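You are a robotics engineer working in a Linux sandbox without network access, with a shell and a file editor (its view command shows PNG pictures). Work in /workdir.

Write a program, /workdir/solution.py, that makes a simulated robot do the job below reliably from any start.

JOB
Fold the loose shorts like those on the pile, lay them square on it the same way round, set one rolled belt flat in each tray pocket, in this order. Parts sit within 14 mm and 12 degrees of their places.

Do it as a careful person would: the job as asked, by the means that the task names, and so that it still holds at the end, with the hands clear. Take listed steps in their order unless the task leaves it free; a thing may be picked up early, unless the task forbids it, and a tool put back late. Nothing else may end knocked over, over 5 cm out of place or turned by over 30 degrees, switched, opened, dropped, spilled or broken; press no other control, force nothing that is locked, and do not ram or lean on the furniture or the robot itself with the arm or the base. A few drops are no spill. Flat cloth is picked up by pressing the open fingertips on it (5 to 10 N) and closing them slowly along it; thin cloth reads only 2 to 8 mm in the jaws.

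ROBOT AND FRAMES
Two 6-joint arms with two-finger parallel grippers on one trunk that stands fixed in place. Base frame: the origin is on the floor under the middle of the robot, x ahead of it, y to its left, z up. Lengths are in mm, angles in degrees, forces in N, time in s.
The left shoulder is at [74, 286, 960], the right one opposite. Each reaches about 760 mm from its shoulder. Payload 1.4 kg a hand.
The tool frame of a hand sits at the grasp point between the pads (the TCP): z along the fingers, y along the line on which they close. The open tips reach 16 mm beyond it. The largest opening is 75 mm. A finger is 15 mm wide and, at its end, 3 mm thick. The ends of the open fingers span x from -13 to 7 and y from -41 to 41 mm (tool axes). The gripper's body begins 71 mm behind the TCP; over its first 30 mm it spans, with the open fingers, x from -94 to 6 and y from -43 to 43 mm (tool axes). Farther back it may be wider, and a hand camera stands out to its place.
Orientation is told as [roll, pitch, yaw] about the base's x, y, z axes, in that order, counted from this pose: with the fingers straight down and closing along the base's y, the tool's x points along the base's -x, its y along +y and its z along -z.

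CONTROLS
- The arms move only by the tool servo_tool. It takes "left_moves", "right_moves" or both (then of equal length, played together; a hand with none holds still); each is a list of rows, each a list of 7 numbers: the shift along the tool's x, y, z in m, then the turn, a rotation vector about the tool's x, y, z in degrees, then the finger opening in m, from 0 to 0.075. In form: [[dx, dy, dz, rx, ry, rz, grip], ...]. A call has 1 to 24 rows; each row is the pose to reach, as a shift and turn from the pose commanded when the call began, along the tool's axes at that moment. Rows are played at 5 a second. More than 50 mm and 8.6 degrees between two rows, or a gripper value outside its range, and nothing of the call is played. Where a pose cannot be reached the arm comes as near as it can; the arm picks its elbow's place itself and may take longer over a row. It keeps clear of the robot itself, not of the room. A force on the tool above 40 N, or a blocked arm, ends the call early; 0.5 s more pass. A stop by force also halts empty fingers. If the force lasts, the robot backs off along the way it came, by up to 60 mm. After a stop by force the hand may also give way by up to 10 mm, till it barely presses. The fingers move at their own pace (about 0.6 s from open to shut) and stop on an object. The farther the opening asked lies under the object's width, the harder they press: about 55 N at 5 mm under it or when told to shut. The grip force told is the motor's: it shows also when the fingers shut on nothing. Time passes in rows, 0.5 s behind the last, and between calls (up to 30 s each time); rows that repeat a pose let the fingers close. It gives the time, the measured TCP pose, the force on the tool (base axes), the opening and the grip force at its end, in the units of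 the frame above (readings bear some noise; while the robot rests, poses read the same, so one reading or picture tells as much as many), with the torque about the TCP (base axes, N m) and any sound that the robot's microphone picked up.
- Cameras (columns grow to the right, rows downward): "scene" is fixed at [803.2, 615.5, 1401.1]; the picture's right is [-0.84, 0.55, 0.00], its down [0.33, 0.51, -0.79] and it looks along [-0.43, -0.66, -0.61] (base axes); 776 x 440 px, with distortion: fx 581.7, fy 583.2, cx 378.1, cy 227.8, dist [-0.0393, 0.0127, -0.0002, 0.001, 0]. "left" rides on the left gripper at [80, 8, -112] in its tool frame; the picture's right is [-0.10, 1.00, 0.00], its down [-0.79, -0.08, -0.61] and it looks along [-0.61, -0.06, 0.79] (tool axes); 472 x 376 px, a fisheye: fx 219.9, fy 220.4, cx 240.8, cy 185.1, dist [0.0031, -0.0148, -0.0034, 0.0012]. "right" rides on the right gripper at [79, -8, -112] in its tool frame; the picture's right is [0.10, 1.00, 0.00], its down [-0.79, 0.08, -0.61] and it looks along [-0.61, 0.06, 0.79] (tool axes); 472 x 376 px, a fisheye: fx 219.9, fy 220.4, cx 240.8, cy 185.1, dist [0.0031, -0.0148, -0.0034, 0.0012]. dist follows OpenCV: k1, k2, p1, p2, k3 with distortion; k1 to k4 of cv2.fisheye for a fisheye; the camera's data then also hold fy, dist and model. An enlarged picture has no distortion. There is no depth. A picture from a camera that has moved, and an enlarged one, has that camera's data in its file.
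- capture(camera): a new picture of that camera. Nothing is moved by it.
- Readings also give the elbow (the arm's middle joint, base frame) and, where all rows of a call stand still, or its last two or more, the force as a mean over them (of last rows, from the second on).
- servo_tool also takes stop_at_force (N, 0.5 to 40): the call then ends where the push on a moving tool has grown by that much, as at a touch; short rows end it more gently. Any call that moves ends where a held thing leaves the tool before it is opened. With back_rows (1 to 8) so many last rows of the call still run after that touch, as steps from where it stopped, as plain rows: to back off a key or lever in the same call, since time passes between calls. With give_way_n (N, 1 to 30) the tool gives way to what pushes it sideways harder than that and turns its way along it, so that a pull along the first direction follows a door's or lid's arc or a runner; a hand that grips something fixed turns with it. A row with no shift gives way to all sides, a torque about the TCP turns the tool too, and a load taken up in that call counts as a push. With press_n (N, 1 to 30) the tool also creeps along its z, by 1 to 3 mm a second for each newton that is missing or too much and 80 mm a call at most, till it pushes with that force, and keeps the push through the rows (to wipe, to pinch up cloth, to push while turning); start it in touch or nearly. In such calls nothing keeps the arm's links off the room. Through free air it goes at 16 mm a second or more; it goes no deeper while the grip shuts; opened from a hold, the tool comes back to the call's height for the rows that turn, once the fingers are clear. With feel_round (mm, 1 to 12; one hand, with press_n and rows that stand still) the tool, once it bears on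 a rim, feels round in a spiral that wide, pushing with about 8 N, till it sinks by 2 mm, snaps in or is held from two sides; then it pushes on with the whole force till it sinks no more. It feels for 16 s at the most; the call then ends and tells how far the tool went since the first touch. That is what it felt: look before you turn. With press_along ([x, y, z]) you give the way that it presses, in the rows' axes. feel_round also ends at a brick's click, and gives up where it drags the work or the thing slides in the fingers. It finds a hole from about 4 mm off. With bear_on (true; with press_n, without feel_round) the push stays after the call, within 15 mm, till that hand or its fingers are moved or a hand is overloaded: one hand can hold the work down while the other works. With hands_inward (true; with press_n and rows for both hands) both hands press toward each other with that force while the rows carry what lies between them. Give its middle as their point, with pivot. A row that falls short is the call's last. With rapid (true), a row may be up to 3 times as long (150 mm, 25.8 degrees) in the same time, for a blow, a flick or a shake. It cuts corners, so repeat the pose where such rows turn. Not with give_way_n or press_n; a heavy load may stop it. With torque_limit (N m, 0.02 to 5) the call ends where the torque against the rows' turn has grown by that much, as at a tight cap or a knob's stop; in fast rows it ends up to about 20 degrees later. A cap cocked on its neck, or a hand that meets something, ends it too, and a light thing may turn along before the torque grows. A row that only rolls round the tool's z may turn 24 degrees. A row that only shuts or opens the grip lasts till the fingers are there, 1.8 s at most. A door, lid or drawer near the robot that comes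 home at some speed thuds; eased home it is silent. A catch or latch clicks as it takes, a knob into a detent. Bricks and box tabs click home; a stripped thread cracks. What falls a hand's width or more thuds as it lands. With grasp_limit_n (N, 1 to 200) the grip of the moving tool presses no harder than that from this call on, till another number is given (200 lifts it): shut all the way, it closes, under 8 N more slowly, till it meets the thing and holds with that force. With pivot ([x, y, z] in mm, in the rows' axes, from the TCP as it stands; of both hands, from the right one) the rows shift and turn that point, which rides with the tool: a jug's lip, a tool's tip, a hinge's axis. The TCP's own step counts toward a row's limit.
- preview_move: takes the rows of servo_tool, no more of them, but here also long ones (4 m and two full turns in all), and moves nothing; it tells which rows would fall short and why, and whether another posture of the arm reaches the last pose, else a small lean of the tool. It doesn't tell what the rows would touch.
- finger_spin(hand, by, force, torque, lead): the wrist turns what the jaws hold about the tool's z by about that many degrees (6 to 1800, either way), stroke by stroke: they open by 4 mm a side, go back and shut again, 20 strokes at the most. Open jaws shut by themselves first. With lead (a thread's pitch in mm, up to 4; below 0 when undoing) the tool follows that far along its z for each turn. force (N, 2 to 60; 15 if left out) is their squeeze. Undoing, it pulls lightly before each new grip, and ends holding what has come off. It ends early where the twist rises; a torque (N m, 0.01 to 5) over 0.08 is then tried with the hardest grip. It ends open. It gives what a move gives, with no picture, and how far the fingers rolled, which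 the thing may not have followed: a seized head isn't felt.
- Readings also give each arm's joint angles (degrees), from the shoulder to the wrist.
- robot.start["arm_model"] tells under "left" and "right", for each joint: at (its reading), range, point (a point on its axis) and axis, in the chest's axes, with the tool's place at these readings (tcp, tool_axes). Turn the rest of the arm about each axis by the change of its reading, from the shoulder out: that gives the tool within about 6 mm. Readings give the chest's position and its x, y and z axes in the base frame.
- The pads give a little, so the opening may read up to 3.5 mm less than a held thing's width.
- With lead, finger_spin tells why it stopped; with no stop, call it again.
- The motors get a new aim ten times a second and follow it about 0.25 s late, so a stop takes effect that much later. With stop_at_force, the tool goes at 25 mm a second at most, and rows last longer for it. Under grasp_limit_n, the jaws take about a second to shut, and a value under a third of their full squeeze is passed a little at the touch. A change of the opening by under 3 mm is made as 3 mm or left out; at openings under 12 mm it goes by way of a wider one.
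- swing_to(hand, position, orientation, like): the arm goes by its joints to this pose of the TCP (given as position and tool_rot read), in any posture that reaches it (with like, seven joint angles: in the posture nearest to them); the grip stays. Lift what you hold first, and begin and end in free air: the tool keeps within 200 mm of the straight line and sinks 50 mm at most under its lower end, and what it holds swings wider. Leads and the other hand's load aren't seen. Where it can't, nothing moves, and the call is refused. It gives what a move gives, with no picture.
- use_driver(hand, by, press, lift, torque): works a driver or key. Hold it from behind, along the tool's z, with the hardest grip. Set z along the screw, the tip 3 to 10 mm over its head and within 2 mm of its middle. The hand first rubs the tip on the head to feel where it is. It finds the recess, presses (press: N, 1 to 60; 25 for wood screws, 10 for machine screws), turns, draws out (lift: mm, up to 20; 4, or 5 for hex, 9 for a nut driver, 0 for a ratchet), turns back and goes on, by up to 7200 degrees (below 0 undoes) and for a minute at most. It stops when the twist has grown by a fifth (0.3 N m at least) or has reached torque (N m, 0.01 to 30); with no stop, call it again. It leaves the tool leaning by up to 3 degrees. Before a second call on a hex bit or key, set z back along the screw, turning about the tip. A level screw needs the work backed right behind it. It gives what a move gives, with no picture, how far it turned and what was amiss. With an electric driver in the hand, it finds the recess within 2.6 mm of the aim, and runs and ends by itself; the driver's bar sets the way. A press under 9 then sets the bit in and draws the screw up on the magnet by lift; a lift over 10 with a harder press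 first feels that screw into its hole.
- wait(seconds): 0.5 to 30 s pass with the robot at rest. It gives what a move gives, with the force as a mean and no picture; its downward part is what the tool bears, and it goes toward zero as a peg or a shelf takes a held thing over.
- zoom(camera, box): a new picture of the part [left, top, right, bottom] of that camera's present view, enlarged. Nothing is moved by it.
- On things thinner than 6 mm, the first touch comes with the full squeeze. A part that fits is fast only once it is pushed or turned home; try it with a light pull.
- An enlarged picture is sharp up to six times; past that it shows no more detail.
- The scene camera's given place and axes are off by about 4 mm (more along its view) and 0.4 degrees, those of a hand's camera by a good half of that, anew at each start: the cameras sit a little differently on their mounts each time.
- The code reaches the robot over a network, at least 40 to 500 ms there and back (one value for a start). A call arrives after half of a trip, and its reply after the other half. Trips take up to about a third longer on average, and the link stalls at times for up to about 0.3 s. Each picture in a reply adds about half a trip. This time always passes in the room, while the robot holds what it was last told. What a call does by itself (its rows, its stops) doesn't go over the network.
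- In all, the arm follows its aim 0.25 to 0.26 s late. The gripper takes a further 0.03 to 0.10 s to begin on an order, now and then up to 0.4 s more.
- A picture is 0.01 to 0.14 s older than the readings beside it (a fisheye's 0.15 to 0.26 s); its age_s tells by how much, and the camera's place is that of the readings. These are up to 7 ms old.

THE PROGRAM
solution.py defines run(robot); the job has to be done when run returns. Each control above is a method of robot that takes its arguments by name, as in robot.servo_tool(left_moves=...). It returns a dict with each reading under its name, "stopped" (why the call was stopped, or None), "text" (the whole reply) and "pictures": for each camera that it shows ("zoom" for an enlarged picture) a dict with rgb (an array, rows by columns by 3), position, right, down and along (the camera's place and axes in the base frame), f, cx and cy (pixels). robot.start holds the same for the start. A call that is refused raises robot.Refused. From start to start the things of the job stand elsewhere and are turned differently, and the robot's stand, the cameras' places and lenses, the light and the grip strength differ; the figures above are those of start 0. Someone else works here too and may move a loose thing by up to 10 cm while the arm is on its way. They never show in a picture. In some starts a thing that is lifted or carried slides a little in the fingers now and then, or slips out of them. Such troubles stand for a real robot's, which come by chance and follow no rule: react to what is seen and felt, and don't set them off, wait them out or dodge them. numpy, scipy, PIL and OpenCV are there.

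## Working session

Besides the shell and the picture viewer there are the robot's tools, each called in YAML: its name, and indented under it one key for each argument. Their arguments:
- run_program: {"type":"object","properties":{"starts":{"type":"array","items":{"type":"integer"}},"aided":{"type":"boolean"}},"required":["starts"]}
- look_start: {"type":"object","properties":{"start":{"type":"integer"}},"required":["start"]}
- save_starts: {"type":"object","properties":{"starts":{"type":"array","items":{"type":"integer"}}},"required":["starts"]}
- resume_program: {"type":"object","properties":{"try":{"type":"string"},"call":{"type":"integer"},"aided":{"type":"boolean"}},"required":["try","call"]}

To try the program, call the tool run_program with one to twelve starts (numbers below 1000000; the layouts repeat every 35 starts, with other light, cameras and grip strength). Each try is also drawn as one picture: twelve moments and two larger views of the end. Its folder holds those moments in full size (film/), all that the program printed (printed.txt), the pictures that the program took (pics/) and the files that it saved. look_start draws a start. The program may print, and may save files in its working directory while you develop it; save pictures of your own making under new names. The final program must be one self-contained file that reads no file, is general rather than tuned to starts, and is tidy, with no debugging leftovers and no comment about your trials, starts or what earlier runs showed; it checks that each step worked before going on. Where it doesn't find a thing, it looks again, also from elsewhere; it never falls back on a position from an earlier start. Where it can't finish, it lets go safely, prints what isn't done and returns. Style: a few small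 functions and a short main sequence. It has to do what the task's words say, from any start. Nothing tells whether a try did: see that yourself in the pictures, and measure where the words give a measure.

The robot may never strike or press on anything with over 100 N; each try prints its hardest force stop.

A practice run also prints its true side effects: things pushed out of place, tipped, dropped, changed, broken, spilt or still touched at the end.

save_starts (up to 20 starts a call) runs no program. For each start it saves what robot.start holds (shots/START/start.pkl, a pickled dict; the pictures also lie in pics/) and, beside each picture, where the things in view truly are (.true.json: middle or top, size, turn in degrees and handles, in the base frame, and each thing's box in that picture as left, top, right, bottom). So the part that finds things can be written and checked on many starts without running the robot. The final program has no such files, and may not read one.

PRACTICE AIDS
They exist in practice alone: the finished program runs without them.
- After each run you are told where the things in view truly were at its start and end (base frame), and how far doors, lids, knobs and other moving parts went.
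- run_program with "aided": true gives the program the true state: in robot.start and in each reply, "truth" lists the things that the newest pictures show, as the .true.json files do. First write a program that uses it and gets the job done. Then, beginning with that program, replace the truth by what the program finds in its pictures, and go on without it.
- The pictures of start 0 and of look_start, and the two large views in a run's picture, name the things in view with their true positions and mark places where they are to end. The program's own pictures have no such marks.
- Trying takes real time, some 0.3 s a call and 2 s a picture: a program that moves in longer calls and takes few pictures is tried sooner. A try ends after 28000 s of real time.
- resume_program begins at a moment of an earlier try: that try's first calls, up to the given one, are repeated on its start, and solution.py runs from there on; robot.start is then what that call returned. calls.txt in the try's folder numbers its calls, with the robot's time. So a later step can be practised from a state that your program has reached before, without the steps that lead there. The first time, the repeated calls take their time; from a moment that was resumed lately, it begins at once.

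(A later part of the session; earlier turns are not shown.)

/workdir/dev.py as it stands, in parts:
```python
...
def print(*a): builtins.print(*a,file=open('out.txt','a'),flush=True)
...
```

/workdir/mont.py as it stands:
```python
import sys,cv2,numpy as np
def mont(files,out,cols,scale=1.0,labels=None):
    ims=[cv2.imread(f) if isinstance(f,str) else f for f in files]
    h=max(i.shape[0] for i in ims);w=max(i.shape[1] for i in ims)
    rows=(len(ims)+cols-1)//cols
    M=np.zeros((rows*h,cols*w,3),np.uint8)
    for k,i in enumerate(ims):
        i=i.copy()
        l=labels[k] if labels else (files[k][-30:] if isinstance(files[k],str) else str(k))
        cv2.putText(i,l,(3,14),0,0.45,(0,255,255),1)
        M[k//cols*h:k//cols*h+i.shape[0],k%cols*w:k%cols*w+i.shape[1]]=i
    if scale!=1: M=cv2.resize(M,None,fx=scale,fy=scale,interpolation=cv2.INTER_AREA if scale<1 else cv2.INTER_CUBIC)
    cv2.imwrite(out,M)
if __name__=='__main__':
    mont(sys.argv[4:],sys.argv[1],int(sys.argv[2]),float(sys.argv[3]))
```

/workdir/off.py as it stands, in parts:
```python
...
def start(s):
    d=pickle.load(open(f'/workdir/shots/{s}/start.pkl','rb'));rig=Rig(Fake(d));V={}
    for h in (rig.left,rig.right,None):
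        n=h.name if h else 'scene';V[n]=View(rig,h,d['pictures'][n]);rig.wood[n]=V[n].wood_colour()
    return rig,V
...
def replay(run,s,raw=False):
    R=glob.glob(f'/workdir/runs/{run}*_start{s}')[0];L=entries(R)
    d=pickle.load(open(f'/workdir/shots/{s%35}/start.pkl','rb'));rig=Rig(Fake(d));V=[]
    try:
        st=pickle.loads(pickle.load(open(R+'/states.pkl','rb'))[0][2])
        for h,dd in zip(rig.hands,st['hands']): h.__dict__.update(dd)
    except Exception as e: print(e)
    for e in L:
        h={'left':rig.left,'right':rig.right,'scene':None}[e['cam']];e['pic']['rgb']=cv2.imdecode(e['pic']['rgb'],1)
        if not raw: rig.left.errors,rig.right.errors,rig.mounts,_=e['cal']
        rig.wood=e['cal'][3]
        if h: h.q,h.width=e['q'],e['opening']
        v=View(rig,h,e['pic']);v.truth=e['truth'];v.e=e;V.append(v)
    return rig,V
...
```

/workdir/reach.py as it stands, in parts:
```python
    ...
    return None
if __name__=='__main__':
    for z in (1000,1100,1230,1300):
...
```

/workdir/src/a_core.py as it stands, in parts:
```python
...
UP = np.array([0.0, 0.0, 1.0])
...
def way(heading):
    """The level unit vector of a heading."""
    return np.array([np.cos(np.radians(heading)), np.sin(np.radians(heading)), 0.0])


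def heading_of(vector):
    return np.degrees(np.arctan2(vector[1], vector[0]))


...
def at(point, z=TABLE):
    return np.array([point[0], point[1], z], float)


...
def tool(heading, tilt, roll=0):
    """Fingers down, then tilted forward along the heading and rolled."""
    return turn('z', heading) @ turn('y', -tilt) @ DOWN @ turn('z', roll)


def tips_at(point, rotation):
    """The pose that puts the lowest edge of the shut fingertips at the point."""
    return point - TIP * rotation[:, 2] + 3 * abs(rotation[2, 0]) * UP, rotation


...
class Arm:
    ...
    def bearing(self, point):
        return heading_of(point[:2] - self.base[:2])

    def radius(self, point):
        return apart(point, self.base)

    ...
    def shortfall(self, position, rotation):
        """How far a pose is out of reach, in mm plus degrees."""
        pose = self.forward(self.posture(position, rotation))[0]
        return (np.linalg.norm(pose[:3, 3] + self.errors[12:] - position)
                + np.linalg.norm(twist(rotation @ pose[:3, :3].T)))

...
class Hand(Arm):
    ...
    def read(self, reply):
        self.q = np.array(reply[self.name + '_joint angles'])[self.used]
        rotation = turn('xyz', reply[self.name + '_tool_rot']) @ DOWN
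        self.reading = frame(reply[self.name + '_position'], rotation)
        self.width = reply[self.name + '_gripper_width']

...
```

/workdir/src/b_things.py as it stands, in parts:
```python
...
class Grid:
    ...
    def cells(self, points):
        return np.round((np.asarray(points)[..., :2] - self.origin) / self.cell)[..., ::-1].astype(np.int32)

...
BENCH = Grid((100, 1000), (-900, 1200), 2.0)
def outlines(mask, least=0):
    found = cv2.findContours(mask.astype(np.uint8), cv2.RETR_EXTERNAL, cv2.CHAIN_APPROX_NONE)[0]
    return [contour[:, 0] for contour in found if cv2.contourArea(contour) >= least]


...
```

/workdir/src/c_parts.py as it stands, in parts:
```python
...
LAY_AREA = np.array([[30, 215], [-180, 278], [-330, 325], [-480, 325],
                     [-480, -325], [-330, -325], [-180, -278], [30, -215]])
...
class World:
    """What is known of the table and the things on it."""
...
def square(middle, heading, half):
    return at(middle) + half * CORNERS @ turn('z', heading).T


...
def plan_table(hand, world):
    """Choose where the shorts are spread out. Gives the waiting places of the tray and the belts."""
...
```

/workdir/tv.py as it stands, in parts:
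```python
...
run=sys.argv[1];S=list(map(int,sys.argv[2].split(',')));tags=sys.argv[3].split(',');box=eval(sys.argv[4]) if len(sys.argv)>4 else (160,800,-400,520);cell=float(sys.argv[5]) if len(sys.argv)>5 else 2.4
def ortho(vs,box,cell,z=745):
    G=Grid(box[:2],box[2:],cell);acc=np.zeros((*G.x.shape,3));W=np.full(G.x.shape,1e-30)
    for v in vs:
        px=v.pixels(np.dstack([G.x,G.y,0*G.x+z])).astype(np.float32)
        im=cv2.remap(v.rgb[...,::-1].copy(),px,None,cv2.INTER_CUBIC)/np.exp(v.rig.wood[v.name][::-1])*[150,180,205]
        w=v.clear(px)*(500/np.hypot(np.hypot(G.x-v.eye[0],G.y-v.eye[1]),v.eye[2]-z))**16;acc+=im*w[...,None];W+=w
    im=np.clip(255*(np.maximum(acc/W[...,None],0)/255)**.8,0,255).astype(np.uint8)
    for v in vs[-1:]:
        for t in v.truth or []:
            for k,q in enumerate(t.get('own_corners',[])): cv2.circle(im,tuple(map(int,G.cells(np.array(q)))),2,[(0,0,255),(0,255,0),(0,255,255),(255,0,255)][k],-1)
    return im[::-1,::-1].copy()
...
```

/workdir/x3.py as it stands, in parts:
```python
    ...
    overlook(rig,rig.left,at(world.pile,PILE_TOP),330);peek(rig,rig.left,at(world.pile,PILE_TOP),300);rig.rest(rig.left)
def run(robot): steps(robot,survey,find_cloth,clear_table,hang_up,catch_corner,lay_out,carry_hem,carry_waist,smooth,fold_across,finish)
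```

View /workdir/v/a.png

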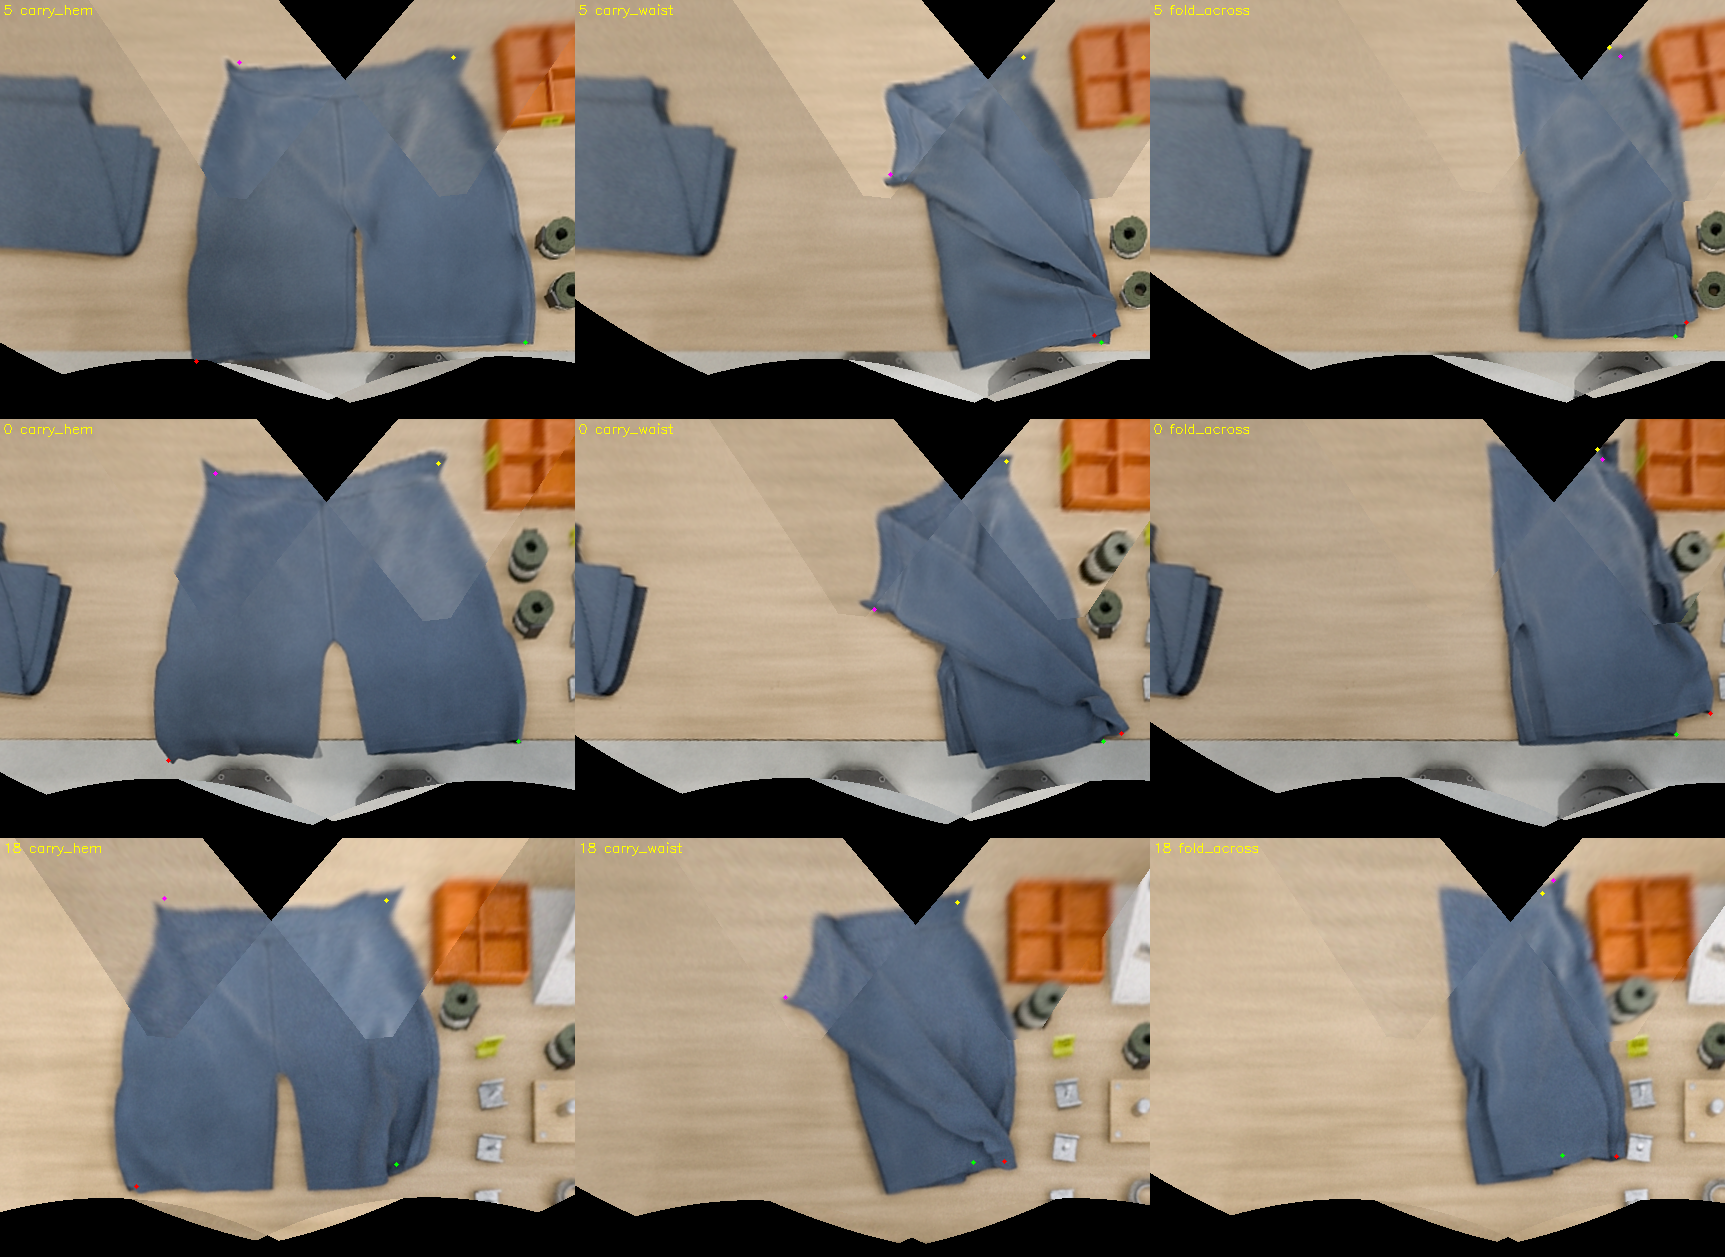

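```bash
cd /workdir; for i in $(seq 8 39); do echo "--- e$i $(wc -l < e$i.py)"; head -c 420 e$i.py | tail -n +3 | cut -c1-170; echo; done | head -c 15000; ls runs | tr '\n' ' '
```

```text
--- e8 9
    b.go(left=([480,40,1440],ori(-62,108)),right=([300,-290,1080],ori(40,80),75),turn=4,step=25,hold=14,tag='turn')
    b.look([470,0,1150],400)
    B=b.T[2];A=b.T[3];d=A-B;az=np.degrees(np.arctan2(d[1],d[0]));print('az',az)
    R=ori(az,85)
    b.go(right=(B-R[:,2]*140+UP*18,R),hold=2,tag='pre');b.settle('right')
    b.snap('right');B=b.T[2]
    b.go(right=(B-R[:,2]*60+UP*18,R),hold=

--- e9 19
    b.load['left']=3.5;b.push['left']=-3.5;b.cmd['left']=b.arm['left'].command(*b.goal['left'],b.q('left'),UP*3.5)[:2]
    B=np.array([411,-43,1108.]);R=ori(43,65);up=-R[:,0]
    b.go(right=[(B-R[:,2]*50+up*17,R),(B+R[:,2]*4+up*17,R)],step=20,hold=1,tag='in')
    b.snap('right');b.look(B,150)
    b.go(right=(None,None,0),n=5,hold=2,tag='shut');b.look(B,150)
    yc=60
    b.load['left'

--- e10 16
    p=np.array([*P,760.])-16*R[:,2];q=np.array([*Q,766.])-16*R2[:,2]
    b.go(**{h:[(p+UP*90,R,75),(p+UP*30,R)]},hold=1);b.settle(h);b.go(**{h:(p,R)},n=2,hold=1)
    b.go(**{h:(None,None,0)},n=1,hold=2,tag='belt')
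    b.go(**{h:[(p+UP*80,R),(q+UP*80,R2),(q+UP*25,R2)]},hold=1);b.settle(h);b.go(**{h:(q,R2)},n=3,hold=1)
    b.go(**{h:(None,No

--- e11 12
    carry(b,'right',(530,-169),(520,-450));carry(b,'right',(359,-256),(430,-450))
    A=np.array([588,50,741.]);R=ori(-15,32,0)
    b.go(left=[([480,100,960],ori(-25,25,0),40),(A+[-20,5,130],R)],right=[([300,-330,1000],ori(30,25),75),([260,-300,1150],ori(40,70))],hold=1)
    pinch(b,'left',A,R,36)
    b.go(left=(A+[0,0,110],ori(-15,40)),step=25,load=1)
    b.go(left=[([520,90,1100],or

--- e12 10
    R=ori(45,68);M=np.array([443,-16,1246.])-R[:,1]*-8
    b.go(right=[(M-R[:,2]*60,R),(M+R[:,2]*6,R)],step=25,hold=1,tag='in');b.snap('right');b.look(M,150)
    b.go(right=(None,None,0),n=4,hold=2,tag='shut');b.look(M,150)
    b.go(left=([450,90,1330],ori(-62,95)),right=([430,-20,1280],ori(55,75,45)),load=1.8,step=25)
    b.go(left=(None,None,40),n=1,hold=1)
    b.load['left']=0;b.lo

--- e13 16
    B=np.array([390,-13,1093.]);R=ori(36,65);up=-R[:,0];B=B-R[:,1]*10
    b.go(right=[(B-R[:,2]*70+up*17,R)],step=30,hold=1);b.snap('right')
    b.go(right=[(B+R[:,2]*4+up*17,R)],step=20,hold=1,tag='in')
    b.snap('right');b.look(B,150)
    b.go(right=(None,None,0),n=4,hold=2,tag='shut')
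    yc=20
    b.load['left']=1.8;b.load['right']=1.8
    def both(x,z,t): return ([x,yc+178,z],or

--- e14 9
    M=[664,20,741];C=[408,15,741]
    RM=ori(-12,43);RC=ori(28,40)
    pinch2(b,dict(left=(M,RM,50),right=(C,RC,50)),watch=lambda:(b.look(M,120),b.look(C,120)))
    b.go(left=([650,20,900],ori(-20,55)),right=([395,15,900],ori(40,55)),load=1,step=25,tag='up');b.look([500,20,800],450)
    b.go(left=([600,90,1090],ori(-25,70)),right=([385,-40,1090],ori(40,65)),load=1.8,step=30,hold=4,tag

--- e15 11
    M=np.array([655,20,755]);C=np.array([398,15,755]);first=1
    for al,tl in ((0,42),(-15,42),(-30,42)):
        o=[]
        for ar,tr,rr in ((0,0,0),(0,20,0),(20,20,0),(20,40,0),(40,20,0),(40,40,0),(60,20,0),(60,40,0),(90,25,0),(50,25,50)):
            t=can(b,left=[(M+UP*100,ori(al,tl)),(M,ori(al,tl))],right=[(C+UP*100,ori(ar,tr,rr)),(C,ori(ar,tr,rr))])
            if first: prin

--- e16 9
    def both(x,y,z,t): return ([x,y,z],ori(-20,t,-95)),([x,y-255,z],ori(35,t,-75))
    P=[both(400,130,1100,50),both(290,60,1080,45),both(440,140,900,30),both(560,205,775,25),both(585,215,760,25)]
    b.go(left=[p[0] for p in P[:2]],right=[p[1] for p in P[:2]],step=30,tag='turn');b.look([330,0,900],450)
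    b.go(left=[p[0] for p in P[2:]],right=[p[1] for p in P[2:]],step=30,load=0,hol

--- e17 10
    b.go(right=(None,None,40),n=1,hold=1)
    b.go(right=[([380,0,860],None),([330,-330,1080],ori(40,70),75)])
    b.go(left=[([630,20,900],ori(-20,55))],load=1.5,step=30)
    b.go(left=[([520,20,1150],ori(-45,70)),([420,40,1320],ori(-95,85))],load=3.5,step=30,hold=12,tag='hang')
    b.look([420,0,1100],400)
    A=(b.T[2]+b.T[3])/2;d=b.N-A;az=np.degrees(np.arctan2(d[1],d[0]));print('a

--- e18 19
    yc=40
    b.load['left']=1.8;b.load['right']=1.8
    def both(x,z,t): return ([x,yc+178,z],ori(-15,t)),([x,yc-178,z],ori(15,t,-75))
    P=[both(520,1260,80),both(660,1215,85),both(480,980,50),both(350,790,25),both(320,760,25)]
    b.go(left=[([480,130,1380],ori(-35,95)),P[0][0],P[1][0]],right=[([440,-90,1200],ori(30,70,-45)),P[0][1],P[1][1]],step=35,tag='S2')
    b.go(left=[p[0] f

--- e19 20
    yc=60;X=600
    b.load['left']=1.8;b.load['right']=1.8
    def both(x,z,t): return ([x,yc+178,z],ori(-15,t)),([x,yc-178,z],ori(15,t,-75))
    P=[both(300,1260,75),both(200,1235,70),both(400,990,35),both(X-30,790,30),both(X,762,30)]
    b.go(left=[([420,130,1380],ori(-35,95)),P[0][0],P[1][0]],right=[([380,-90,1200],ori(30,70,-45)),P[0][1],P[1][1]],step=30,tag='S2')
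    b.go(left=[p

--- e20 14
    M=[577,40,743];A=[592,-118,743]
    RM=ori(-25,30);RA=ori(20,30)
    pinch2(b,dict(left=(M,RM,50),right=(A,RA,55)),watch=lambda:(b.look([585,-40,745],200),))
    yc=-20
    def both(x,z,t,w=85): return ([x,yc+w,z],ori(-30,t)),([x,yc-w,z],ori(30,t))
    P=[both(560,860,40),both(420,1100,55),both(330,1240,70)]
    b.go(left=[p[0] for p in P[:1]],right=[p[1] for p in P[:1]],step=30,l

--- e21 15
    yc=30;X=660
    b.load['left']=1.8;b.load['right']=1.8
    def both(x,z,t): return ([x,yc+180,z],ori(-15,t)),([x,yc-180,z],ori(15,t,-75))
    P=[both(300,1260,75),both(200,1235,70),both(420,990,35),both(X-30,790,35),both(X,762,35)]
    b.go(left=[([420,130,1380],ori(-35,95)),P[0][0],P[1][0]],right=[([380,-90,1200],ori(30,70,-45)),P[0][1],P[1][1]],step=30)
    b.go(left=[p[0] for p

--- e22 24
    for u in np.arange(1,n+1)/n:
        k=(1-np.cos(u*np.pi))/2;R=R0@Rot.from_rotvec(w*k).as_matrix()
        out.append((tcp_for(P+(Q-P)*k+UP*H*np.sin(u*np.pi),R),R))
    return out
def run(robot):
    b=Bot(robot);b.look([450,30,740],600)
    B=b.T[2].copy();A=b.T[3].copy();B[:2]+=[-12,8];B[2]=765
    path=arc(A,B,140,ori(-15,35),ori(-37,6

--- e23 16
    yc=20;X=590
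    b.load['left']=1.8;b.load['right']=1.8
    def both(x,z,t,w,a=30): return ([x,yc+w,z],ori(-a,t)),([x,yc-w,z],ori(a,t,-60))
    P=[both(330,1260,75,150),both(290,1235,70,80,40),both(420,990,40,75,35),both(X-30,800,35,75)]
    b.go(left=[([420,130,1380],ori(-35,95)),P[0][0],P[1][0]],right=[([380,-90,1200],ori(30,70,-45)),P[0][1],P[1][1]],step=30,hold=3);b.look([300,y

--- e24 10
    M=[580,36,741];A=[588,-114,741]
    RM=ori(-15,30);RA=ori(10,30)
    edge2(b,dict(left=(M,RM,64,[0,1,0],15),right=(A,RA,68,[0,-1,0],17)),watch=lambda:(b.snap('left'),b.snap('right')))
    yc=-20
    def both(x,z,t,w=80): return ([x,yc+w,z],ori(-30,t)),([x,yc-w,z],ori(30,t))
    P=[both(560,860,40),both(420,1100,55),both(330,1240,70)]
    b.go(left=[p[0] for p in P[:1]],right=[p[1]

--- e25 12
    B=b.T[2].copy();A=b.T[3].copy();M=(A+B)/2
    path=[]
    for a in np.radians([20,45,70,90,110,135,160,180]):
        p=M+(A-M)*np.cos(a)+np.array([-125,0,75])*abs(np.sin(a))**.8+UP*12;k=a/np.pi
        p[0]-=10*k;R=ori(-15-22*k,30+0*k if k<.6 else 30+(k-.6)/.4*36);path.append((tcp_for(p,R),R))
    b.go(left=path[:4],step=30,tag='half');b.look([450,30,740]

--- e26 16
    M=[660,-2,741];A=[652,-155,741]
    RM=ori(-18,44);RA=ori(8,32)
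    edge2(b,dict(left=(M,RM,56,[0,1,0],12),right=(A,RA,64,[0,-1,0],16)),watch=None)
    yc=-20
    def both(x,z,t,w=78): return ([x,yc+w,z],ori(-30,t)),([x,yc-w,z],ori(30,t))
    P=[both(610,870,45),both(440,1100,55),both(300,1250,70),both(215,1240,70)]
    b.go(left=[p[0] for p in P[:1]],right=[p[1] for p in P[:1]],s

--- e27 13
    C=[442,74,741];S=[440,-142,741]
    edge2(b,dict(left=(C,ori(-10,12),50,[0,1,0],10),right=(S,ori(8,12),75,[0,-1,0],17)),watch=None)
    yc=-30
    def both(x,z,t,w=108): return ([x,yc+w,z],ori(-20,t)),([x,yc-w,z],ori(20,t))
    P=[both(470,900,25),both(560,1030,42),both(650,1050,50)]
    b.go(left=[p[0] for p in P],right=[p[1] for p in P],step=30,load=1.8,hold=4,tag='hang');b.look

--- e28 10
    b.go(left=[([340,130,785],ori(-20,15)),([370,230,815],ori(-20,15)),([440,330,820],ori(-25,18))],step=22,load=0.5,hold=1,tag='a');b.look([480,250,760],450)
    b.go(left=[([490,420,815],ori(-20,18)),([490,500,810],ori(-10,20))],step=22,hold=1,tag='b');b.look([500,380,760],450)
    b.go(left=[([460,560,800],ori(0,18)),([405,585,795],ori(10,15))],step=22,hold=1,tag='c',load=0)
    b.

--- e29 11
    yc=-15;X=680
    b.load['left']=1.8;b.load['right']=1.8
    def both(x,z,t): return ([x,yc+182,z],ori(-15,t)),([x,yc-182,z],ori(15,t,-75))
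    P=[both(300,1260,75),both(200,1235,70),both(420,990,35),both(X-30,790,35),both(X,762,35)]
    b.go(left=[([420,130,1380],ori(-35,95)),P[0][0],P[1][0]],right=[([380,-90,1200],ori(30,70,-45)),P[0][1],P[1][1]],step=30)
    b.go(left=[p[0] for 

--- e30 12
    S=np.array([408,229,741.]);Q=np.array([408,-275,748.])
    R=ori(-12,14)
    edge2(b,dict(left=(S,R,50,[0,1,0],5)),watch=None)
    b.look(S,200)
    path=arc(S+UP*15,Q,190,R,ori(-50,52),8)
    b.go(left=path[:4],step=30,load=1,tag='half');b.look([450,0,740],600)
    b.go(left=path[4:],step=30,load=0,hold=1,tag='over');b.look([450,0,740],600)
    b.go(left=(None,None,25),n=1,hold=1

--- e31 13
    G=np.array([278,258,741.]);Q=np.array([278,-300,752.])
    b.go(left=([300,560,1050],ori(40,15)),right=([330,-100,950],ori(40,20),40))
    R=ori(72,33)
    pinch2(b,dict(right=(G,R,36)))
    b.look(G,200)
    path=arc(G+UP*15,Q,170,R,ori(72,25),8)
    b.go(right=path[:4],step=30,load=1,tag='half');b.look([450,0,740],600)
    b.go(right=path[4:],step=30,load=0,hold=1,tag='over');b.

--- e32 12
    G=np.array([516,30,741.]);Q=np.array([680,-190,756.])
    R=ori(37,25)
    pinch2(b,dict(right=(G,R,40)))
    b.look(G,200)
    path=arc(G+UP*15,Q,110,R,ori(20,40),6)
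    b.go(right=path[:3],step=25,load=1,tag='half');b.look([450,-100,740],450)
    b.go(right=path[3:],step=25,load=0,hold=1,tag='over');b.look([450,-100,740],450)
    b.go(right=(None,None,25),n=1,hold=1)
    b.go(ri

--- e33 14
    C=[412,-27,741];S=[412,-280,741]
    edge2(b,dict(left=(C,ori(-10,22),46,[0,1,0],10),right=(S,ori(5,12),54,[0,-1,0],14)),watch=None)
    b.look(S,250)
    yc=-60
    def both(x,z,t,w=131): return ([x,yc+w,z],ori(-15,t)),([x,yc-w,z],ori(15,t))
    P=[both(470,900,25),both(560,1030,42),both(650,1050,50)]
    b.go(left=[p[0] for p in P],right=[p[1] for p in P],step=30,load=1.8,hold=4

--- e34 16
    C=[412,-30,748];S=[412,-282,741]
    RC=ori(-80,5)
    edge2(b,dict(left=(C,RC,36,[1,0,0],0),right=(S,ori(5,12),52,[0,-1,0],11)),watch=None,rows=6)
    b.look([410,-100,740],300)
    if min(b.last['left_gripper_width'],b.last['right_gripper_width'])<1: return
    yc=-60
    def both(x,z,t,w=131): return ([x,yc+w,z],ori(-15,t)@Rz(65)),([x,yc-w,z],ori(15,t))
    P=[both(470,900,25),

--- e35 5
    C=[422,-18,740];S=[428,-288,740]
    def watch(): b.look(C,90);b.snap('left',[170,100,310,210]);b.snap('right',[170,100,310,210])
    R=scoop(b,dict(left=(C,-90,50,0),right=(S,90,50,0)),watch=watch)

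--- e36 15
    C=[422,-18,739];S=[428,-288,743]
    def watch(): b.snap('left',[150,80,330,220]);b.snap('right',[150,80,330,220])
    R=scoop(b,dict(left=(C,-90,45,0),right=(S,90,45,0)),w=52,depth=22,force=2,watch=watch)
    if min(b.last['left_gripper_width'],b.last['right_gripper_width'])<1: return
    yc=-60
    def both(x,z,t,w=132): return ([x,yc+w,z],scoop_ori(-90,40,t,0)),([x,yc-w,z],scoo

--- e37 10
    for x,y in ((450,-265),(560,-225),(330,-295)):
        R=Rx(-20)@ori(0,lean('right',(x,y),5))
        p=np.array([x,y,742+13.])
        b.go(right=[(tcp_for(p+[0,75,60],R),R,0)],hold=1)
        b.go(right=[(tcp_for(p+[0,75,0],R),R,0)],n=3,hold=1);b.settle('right',tol=1.5,tag='low')
        b.go(right=[(tcp_for(p+[0,-45,0],R),R,0)],step=20,hold=1,tag='swept')
        b.go(right=[(t

--- e38 14
    C=[438,-22,739];S=[445,-288,743]
    R=scoop(b,dict(left=(C,-90,45,0),right=(S,90,45,0)),w=52,depth=20,force=2)
    if min(b.last['left_gripper_width'],b.last['right_gripper_width'])<1: return
    yc=-60
    def both(x,z,bank,yaw,t=0,w=125): return ([x,yc+w,z],scoop_ori(-90+yaw,bank,t,0)),([x,yc-w,z],scoop_ori(90-yaw,bank,t,0))
    P=[both(470,900,60,10),both(560,1030,75,20),both(

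--- e39 16
    C=[438,-22,739];S=[445,-288,743]
    R=scoop(b,dict(left=(C,-90,45,0),right=(S,90,45,0)),w=52,depth=20,force=2)
    if min(b.last['left_gripper_width'],b.last['right_gripper_width'])<1: return
    u=-8;E=np.array([372,50,0.])
    def both(s,z,bank,yaw,t=0,w=122):
        c=E+dirv(u)*s+UP*z;return (c+dirv(u+90)*w,scoop_ori(u-90+yaw,bank,t,0)),(c-dirv(u+90)*w,scoop_ori(u+90-yaw,bank

002_start1 004_start5 005_start5 006_start5 007_start0 007_start13 007_start14 007_start18 007_start2 007_start27 007_start30 007_start31 007_start34 007_start4 007_start6 007_start9 008_start5 009_start5 010_start5 011_start5 012_start5 013_start5 014_start0 015_start9 016_start40 016_start5 016_start75 017_start5 018_start5 019_start5 020_start5 021_start5 022_start5 023_start5 024_start5 025_start5 026_start5 027_start5 028_start5 029_start5 030_start5 031_start5 032_start5 033_start5 034_start5 035_start5 036_start5 037_start5 038_start5 039_start5 040_start5 041_start5 042_start5 043_start5 044_start5 045_start5 046_start5 047_start5 048_start5 049_start5 050_start5 051_start5 052_start5 053_start5 054_start5 055_start5 056_start5 057_start5 058_start0 058_start12 058_start14 058_start18 058_start2 058_start20 058_start25 058_start26 058_start30 058_start31 058_start5 058_start6 059_start12 059_start14 059_start2 059_start26 059_start30 059_start5 060_start0 060_start14 060_start18 060_start2 060_start30 060_start5 061_start0 061_start14 061_start18 061_start2 061_start30 061_start5 
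```

```bash
cd /workdir; for r in 04{4,5,6,7,8,9} 05{0,1,2,3,4,5,6,7}; do echo $r $(tail -n 1 runs/${r}_start5/solution.py | cut -c1-60) $(ls runs/${r}_start5/pics | grep png | tr '\n' ' ' | cut -c1-200); done; python3 - <<'E'
import glob,cv2
from mont import mont
fs=[]
for r in ('045','046','047','052','053','055','056','057'):
    z=sorted(glob.glob(f'/workdir/runs/{r}_start5/pics/*zoom*.png'))
    if z: fs.append(z[-1])
mont(fs,'v/a.png',4,.7)
E
```

```text
044 b.look([450,yc,740],600) 050_zoom.png
045 b.look([450,-20,740],600) 051_zoom.png 061_scene.png
046 b.look([450,-20,740],600) 052_zoom.png 061_zoom.png 064_zoom.png 066_zoom.png 070_zoom.png
047 b.look([450,-20,740],600) 052_zoom.png 063_zoom.png 065_zoom.png 068_zoom.png 071_zoom.png
048 b.look([450,-100,740],500) 072_zoom.png 083_zoom.png 085_zoom.png 088_zoom.png 091_zoom.png
049 b.look([450,yc,740],400) 092_zoom.png 101_zoom.png 103_zoom.png 106_zoom.png 109_zoom.png
050 b.look([450,yc,740],400) 093_zoom.png 104_zoom.png 106_zoom.png 109_zoom.png 112_zoom.png
051 R=scoop(b,dict(left=(C,-90,50,0),right=(S,90,50,0)),watc 093_zoom.png 099_zoom.png 100_zoom.png 101_zoom.png 103_zoom.png 104_zoom.png 105_zoom.png 109_zoom.png 110_zoom.png 111_zoom.png
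052 b.look([450,yc,740],400) 093_zoom.png 099_zoom.png 100_zoom.png 102_zoom.png 103_zoom.png 107_zoom.png 108_zoom.png 110_zoom.png 113_zoom.png 116_zoom.png
053 b.look([450,-170,740],420) 093_zoom.png 102_zoom.png 112_zoom.png 121_zoom.png
054 b.look([450,yc,740],400) 122_zoom.png 134_zoom.png 136_zoom.png 140_zoom.png
055 b.look([550,50,740],400) 123_zoom.png 135_zoom.png 139_zoom.png
056 b.look([470,50,740],400) 123_zoom.png 139_zoom.png
057 if 'folded' in t['name'] or 'own_corners' in t: prin 140_zoom.png 150_left.png 151_zoom.png 154_zoom.png 156_zoom.png 158_zoom.png 160_zoom.png 166_zoom.png
```

View /workdir/v/a.png

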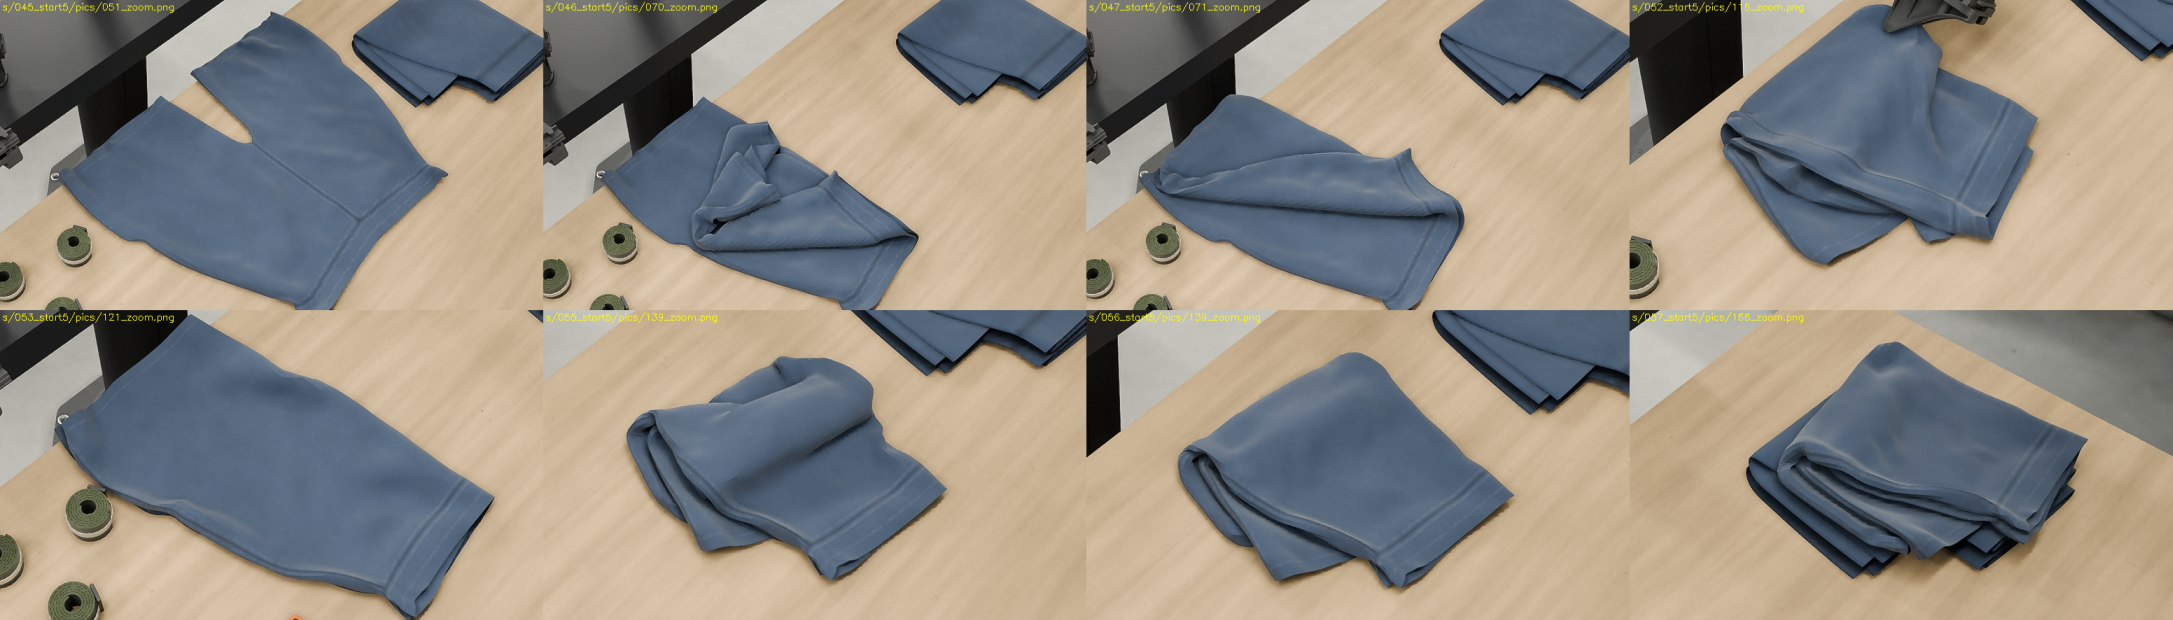

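```bash
cd /workdir; cat > t23.py <<'E'
from off import *
src=open('tv.py').read();exec(src[src.index('def ortho'):src.index('ims=[]')])
def load(run,s,stage='clear_table'):
    R=glob.glob(f'runs/{run}*_start{s}')[0];S=[x for x in pickle.load(open(R+'/states.pkl','rb')) if x[0]==stage]
    st=pickle.loads(S[-1][2]);w=World();w.__dict__.update(st['world']);return w
if __name__=='__main__':
  ims=[]
  for s in (5,0,14,30,2,18):
    rig,V=replay('061',s);w=load('061',s);W=[v for v in V if v.e['t']<120 and v.hand]
    im=ortho(W,(100,1000,-900,1200),2.0)[::-1,::-1].copy()
    for o in outlines(w.free,50): cv2.polylines(im,[o],1,(0,255,0))
    for h in rig.hands:
        for r in (655,690): cv2.circle(im,tuple(map(int,BENCH.cells(h.base))),r//2,(0,0,255))
    spot,spots=plan_table(rig.right,w);cv2.polylines(im,[BENCH.cells(LAY_AREA+w.waist[:2])],1,(255,255,0));cv2.polylines(im,[BENCH.cells(square(*spot,75))],1,(255,0,255))
    for p in spots.values(): cv2.circle(im,tuple(map(int,BENCH.cells(p))),14,(255,0,255))
    print(s,w.edge,w.waist,w.pile);ims.append(im[::-1,::-1].copy())
  mont(ims,'v/a.png',2,.9)
E
python3 t23.py
```

```text
5 238.0 [680.   -24.92 740.  ] [519.59 445.08 740.  ]
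0 288.0 [713.   0. 740.] [492.92 589.26 740.  ]
14 190.0 [680. 180. 740.] [402.42 955.98 740.  ]
30 290.0 [715. 170. 740.] [495.08 864.61 740.  ]
2 156.0 [680.   0. 740.] [381.   681.19 740.  ]
18 168.0 [680.  90. 740.] [396.7  804.76 740.  ]
```

View /workdir/v/a.png

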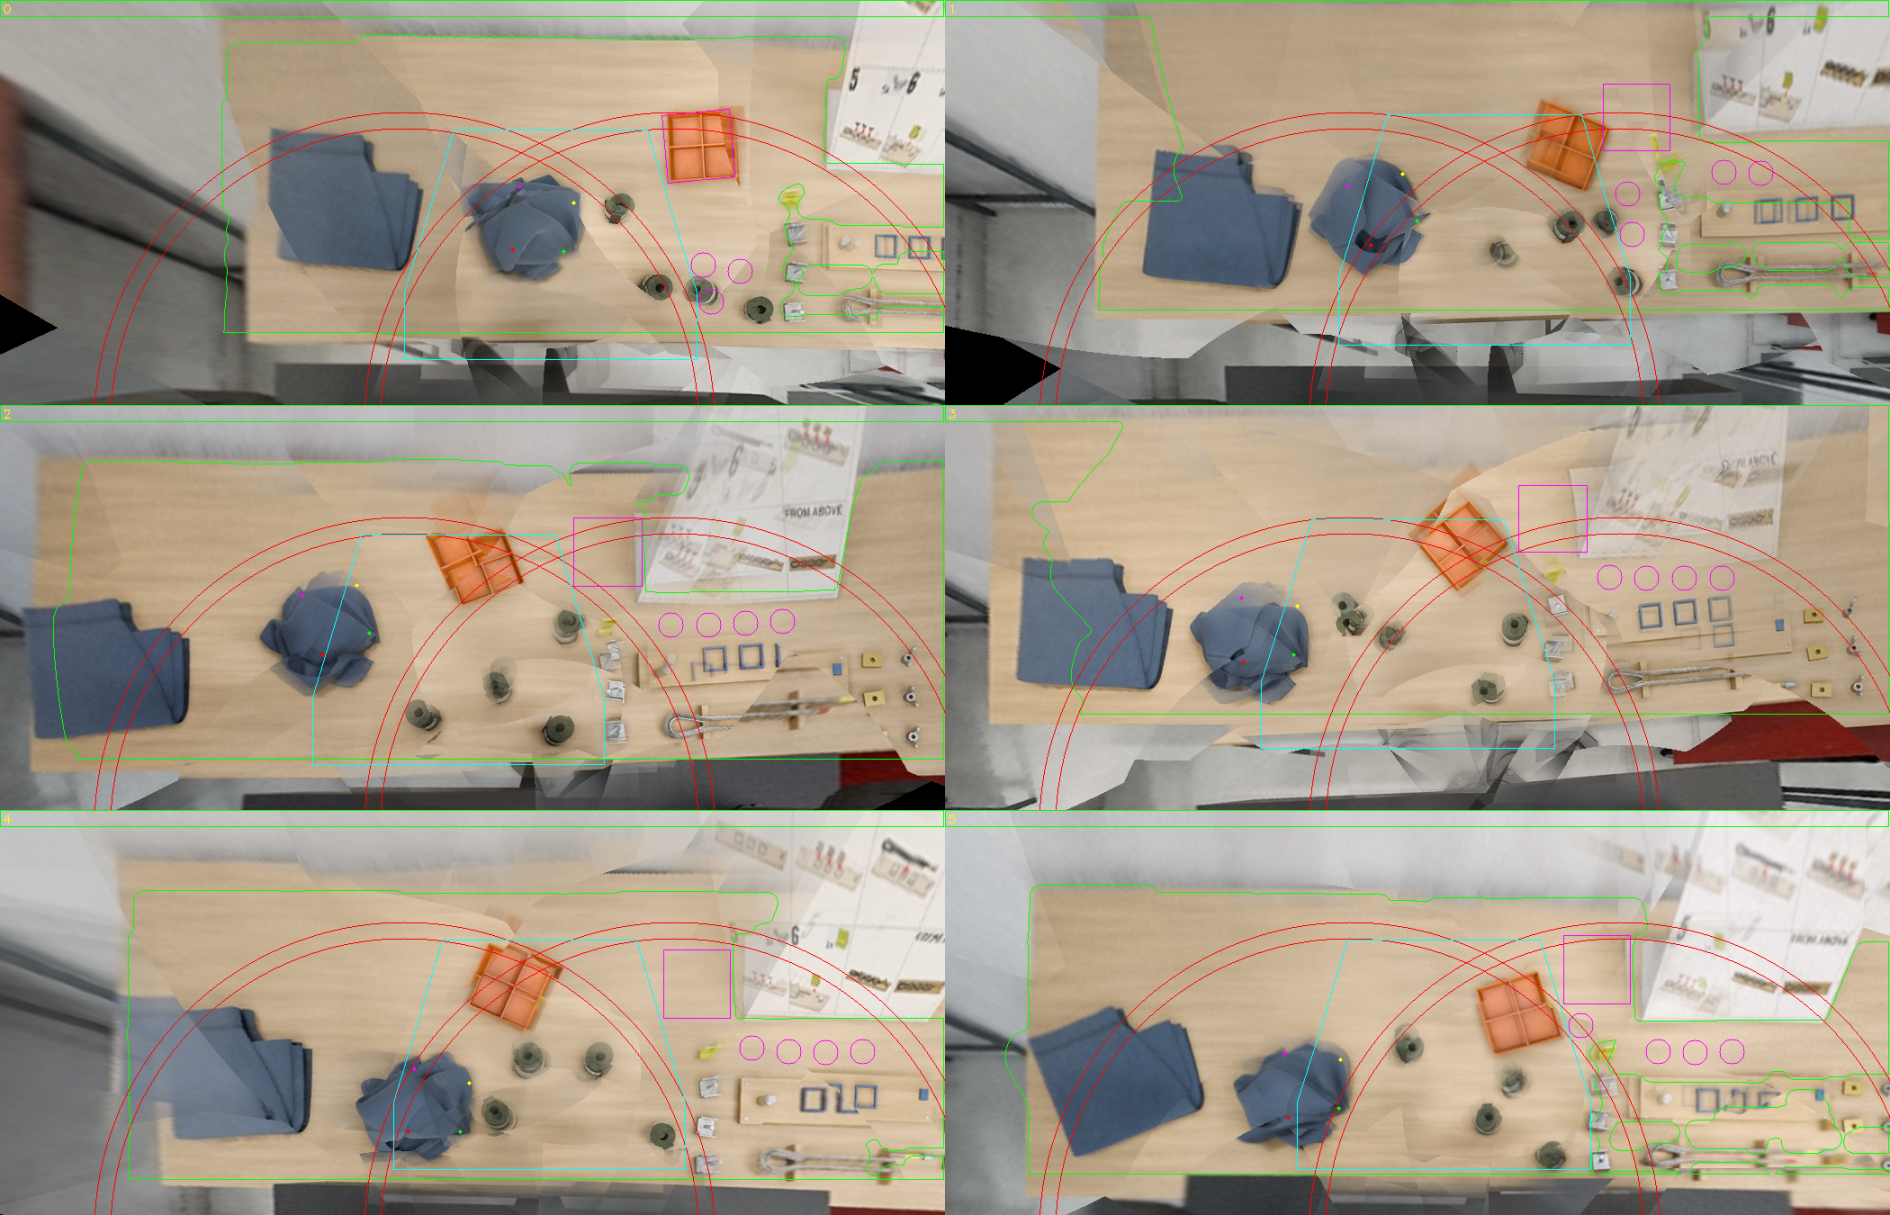

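```bash
cd /workdir; cat > t24.py <<'E'
from off import *
rig,V=start(0);L=rig.left
for s in range(35):
    T=[t for f in glob.glob(f'shots/{s}/pics/*scene*.true.json') for t in json.load(open(f)) if isinstance(t,dict)] or json.load(open(glob.glob(f'shots/{s}/pics/*scene*.true.json')[0]))['things']
    t=[t for t in T if 'own_corners' in t][0];C=np.array(t['own_corners']);rot=heading_of(C[3]-C[0]);h=rot-10
    tip=at(C[3])+14*way(h+20);o=[]
    for dh in (0,20,41):
        for tilt in range(0,70,3):
            if L.shortfall(*tips_at(tip,tool(h+dh,tilt)))<1 and L.shortfall(tips_at(tip,tool(h+dh,tilt))[0]+65*UP,tool(h+dh,tilt))<3: break
        o.append(tilt)
    print(s,tip[:2].astype(int),int(L.radius(tip)),int(h+41-L.bearing(tip)),o,t.get('size'),t['centre'][2])
E
python3 t24.py
```

```text
0 [596 311] 537 51 [12, 12, 12] None 773.0
1 [545 183] 499 56 [3, 3, 0] None 773.0
2 [438 279] 379 28 [0, 0, 0] None 773.0
3 [599 325] 540 44 [12, 12, 12] None 773.0
4 [582 499] 559 24 [18, 18, 18] None 773.0
5 [596  44] 594 49 [24, 27, 33] None 773.0
6 [511 466] 481 5 [0, 0, 0] None 773.0
7 [594 170] 550 44 [15, 15, 15] None 773.0
8 [624 264] 566 29 [18, 18, 18] None 773.0
9 [490 362] 435 21 [0, 0, 0] None 773.0
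10 [535 211] 483 58 [0, 0, 0] None 773.0
11 [585 327] 526 28 [9, 9, 9] None 773.0
12 [642 282] 583 24 [21, 21, 24] None 773.0
13 [555 226] 501 21 [3, 3, 3] None 773.0
14 [588 535] 578 26 [21, 21, 21] None 773.0
15 [540 406] 492 35 [3, 3, 0] None 773.0
16 [445 385] 394 39 [0, 0, 0] None 773.0
17 [523 252] 466 27 [0, 0, 0] None 773.0
18 [471 448] 437 14 [0, 0, 0] None 773.0
19 [516 305] 456 38 [0, 0, 0] None 773.0
20 [502 293] 443 19 [0, 0, 0] None 773.0
21 [689 274] 629 41 [33, 33, 39] None 773.0
22 [589 320] 530 22 [9, 9, 9] None 773.0
23 [568 234] 513 34 [6, 6, 6] None 773.0
24 [506 270] 447 28 [0, 0, 0] None 773.0
25 [634 365] 578 40 [21, 21, 24] None 773.0
26 [492 314] 433 29 [0, 0, 0] None 773.0
27 [545 460] 511 14 [6, 6, 6] None 773.0
28 [468 366] 414 34 [0, 0, 0] None 773.0
29 [497 346] 439 41 [0, 0, 0] None 773.0
30 [583 543] 577 7 [24, 21, 21] None 773.0
31 [621 424] 575 -1 [24, 21, 21] None 773.0
32 [648 303] 589 19 [24, 24, 24] None 773.0
33 [545 365] 490 45 [0, 0, 0] None 773.0
34 [447 459] 418 24 [0, 0, 0] None 773.0
```

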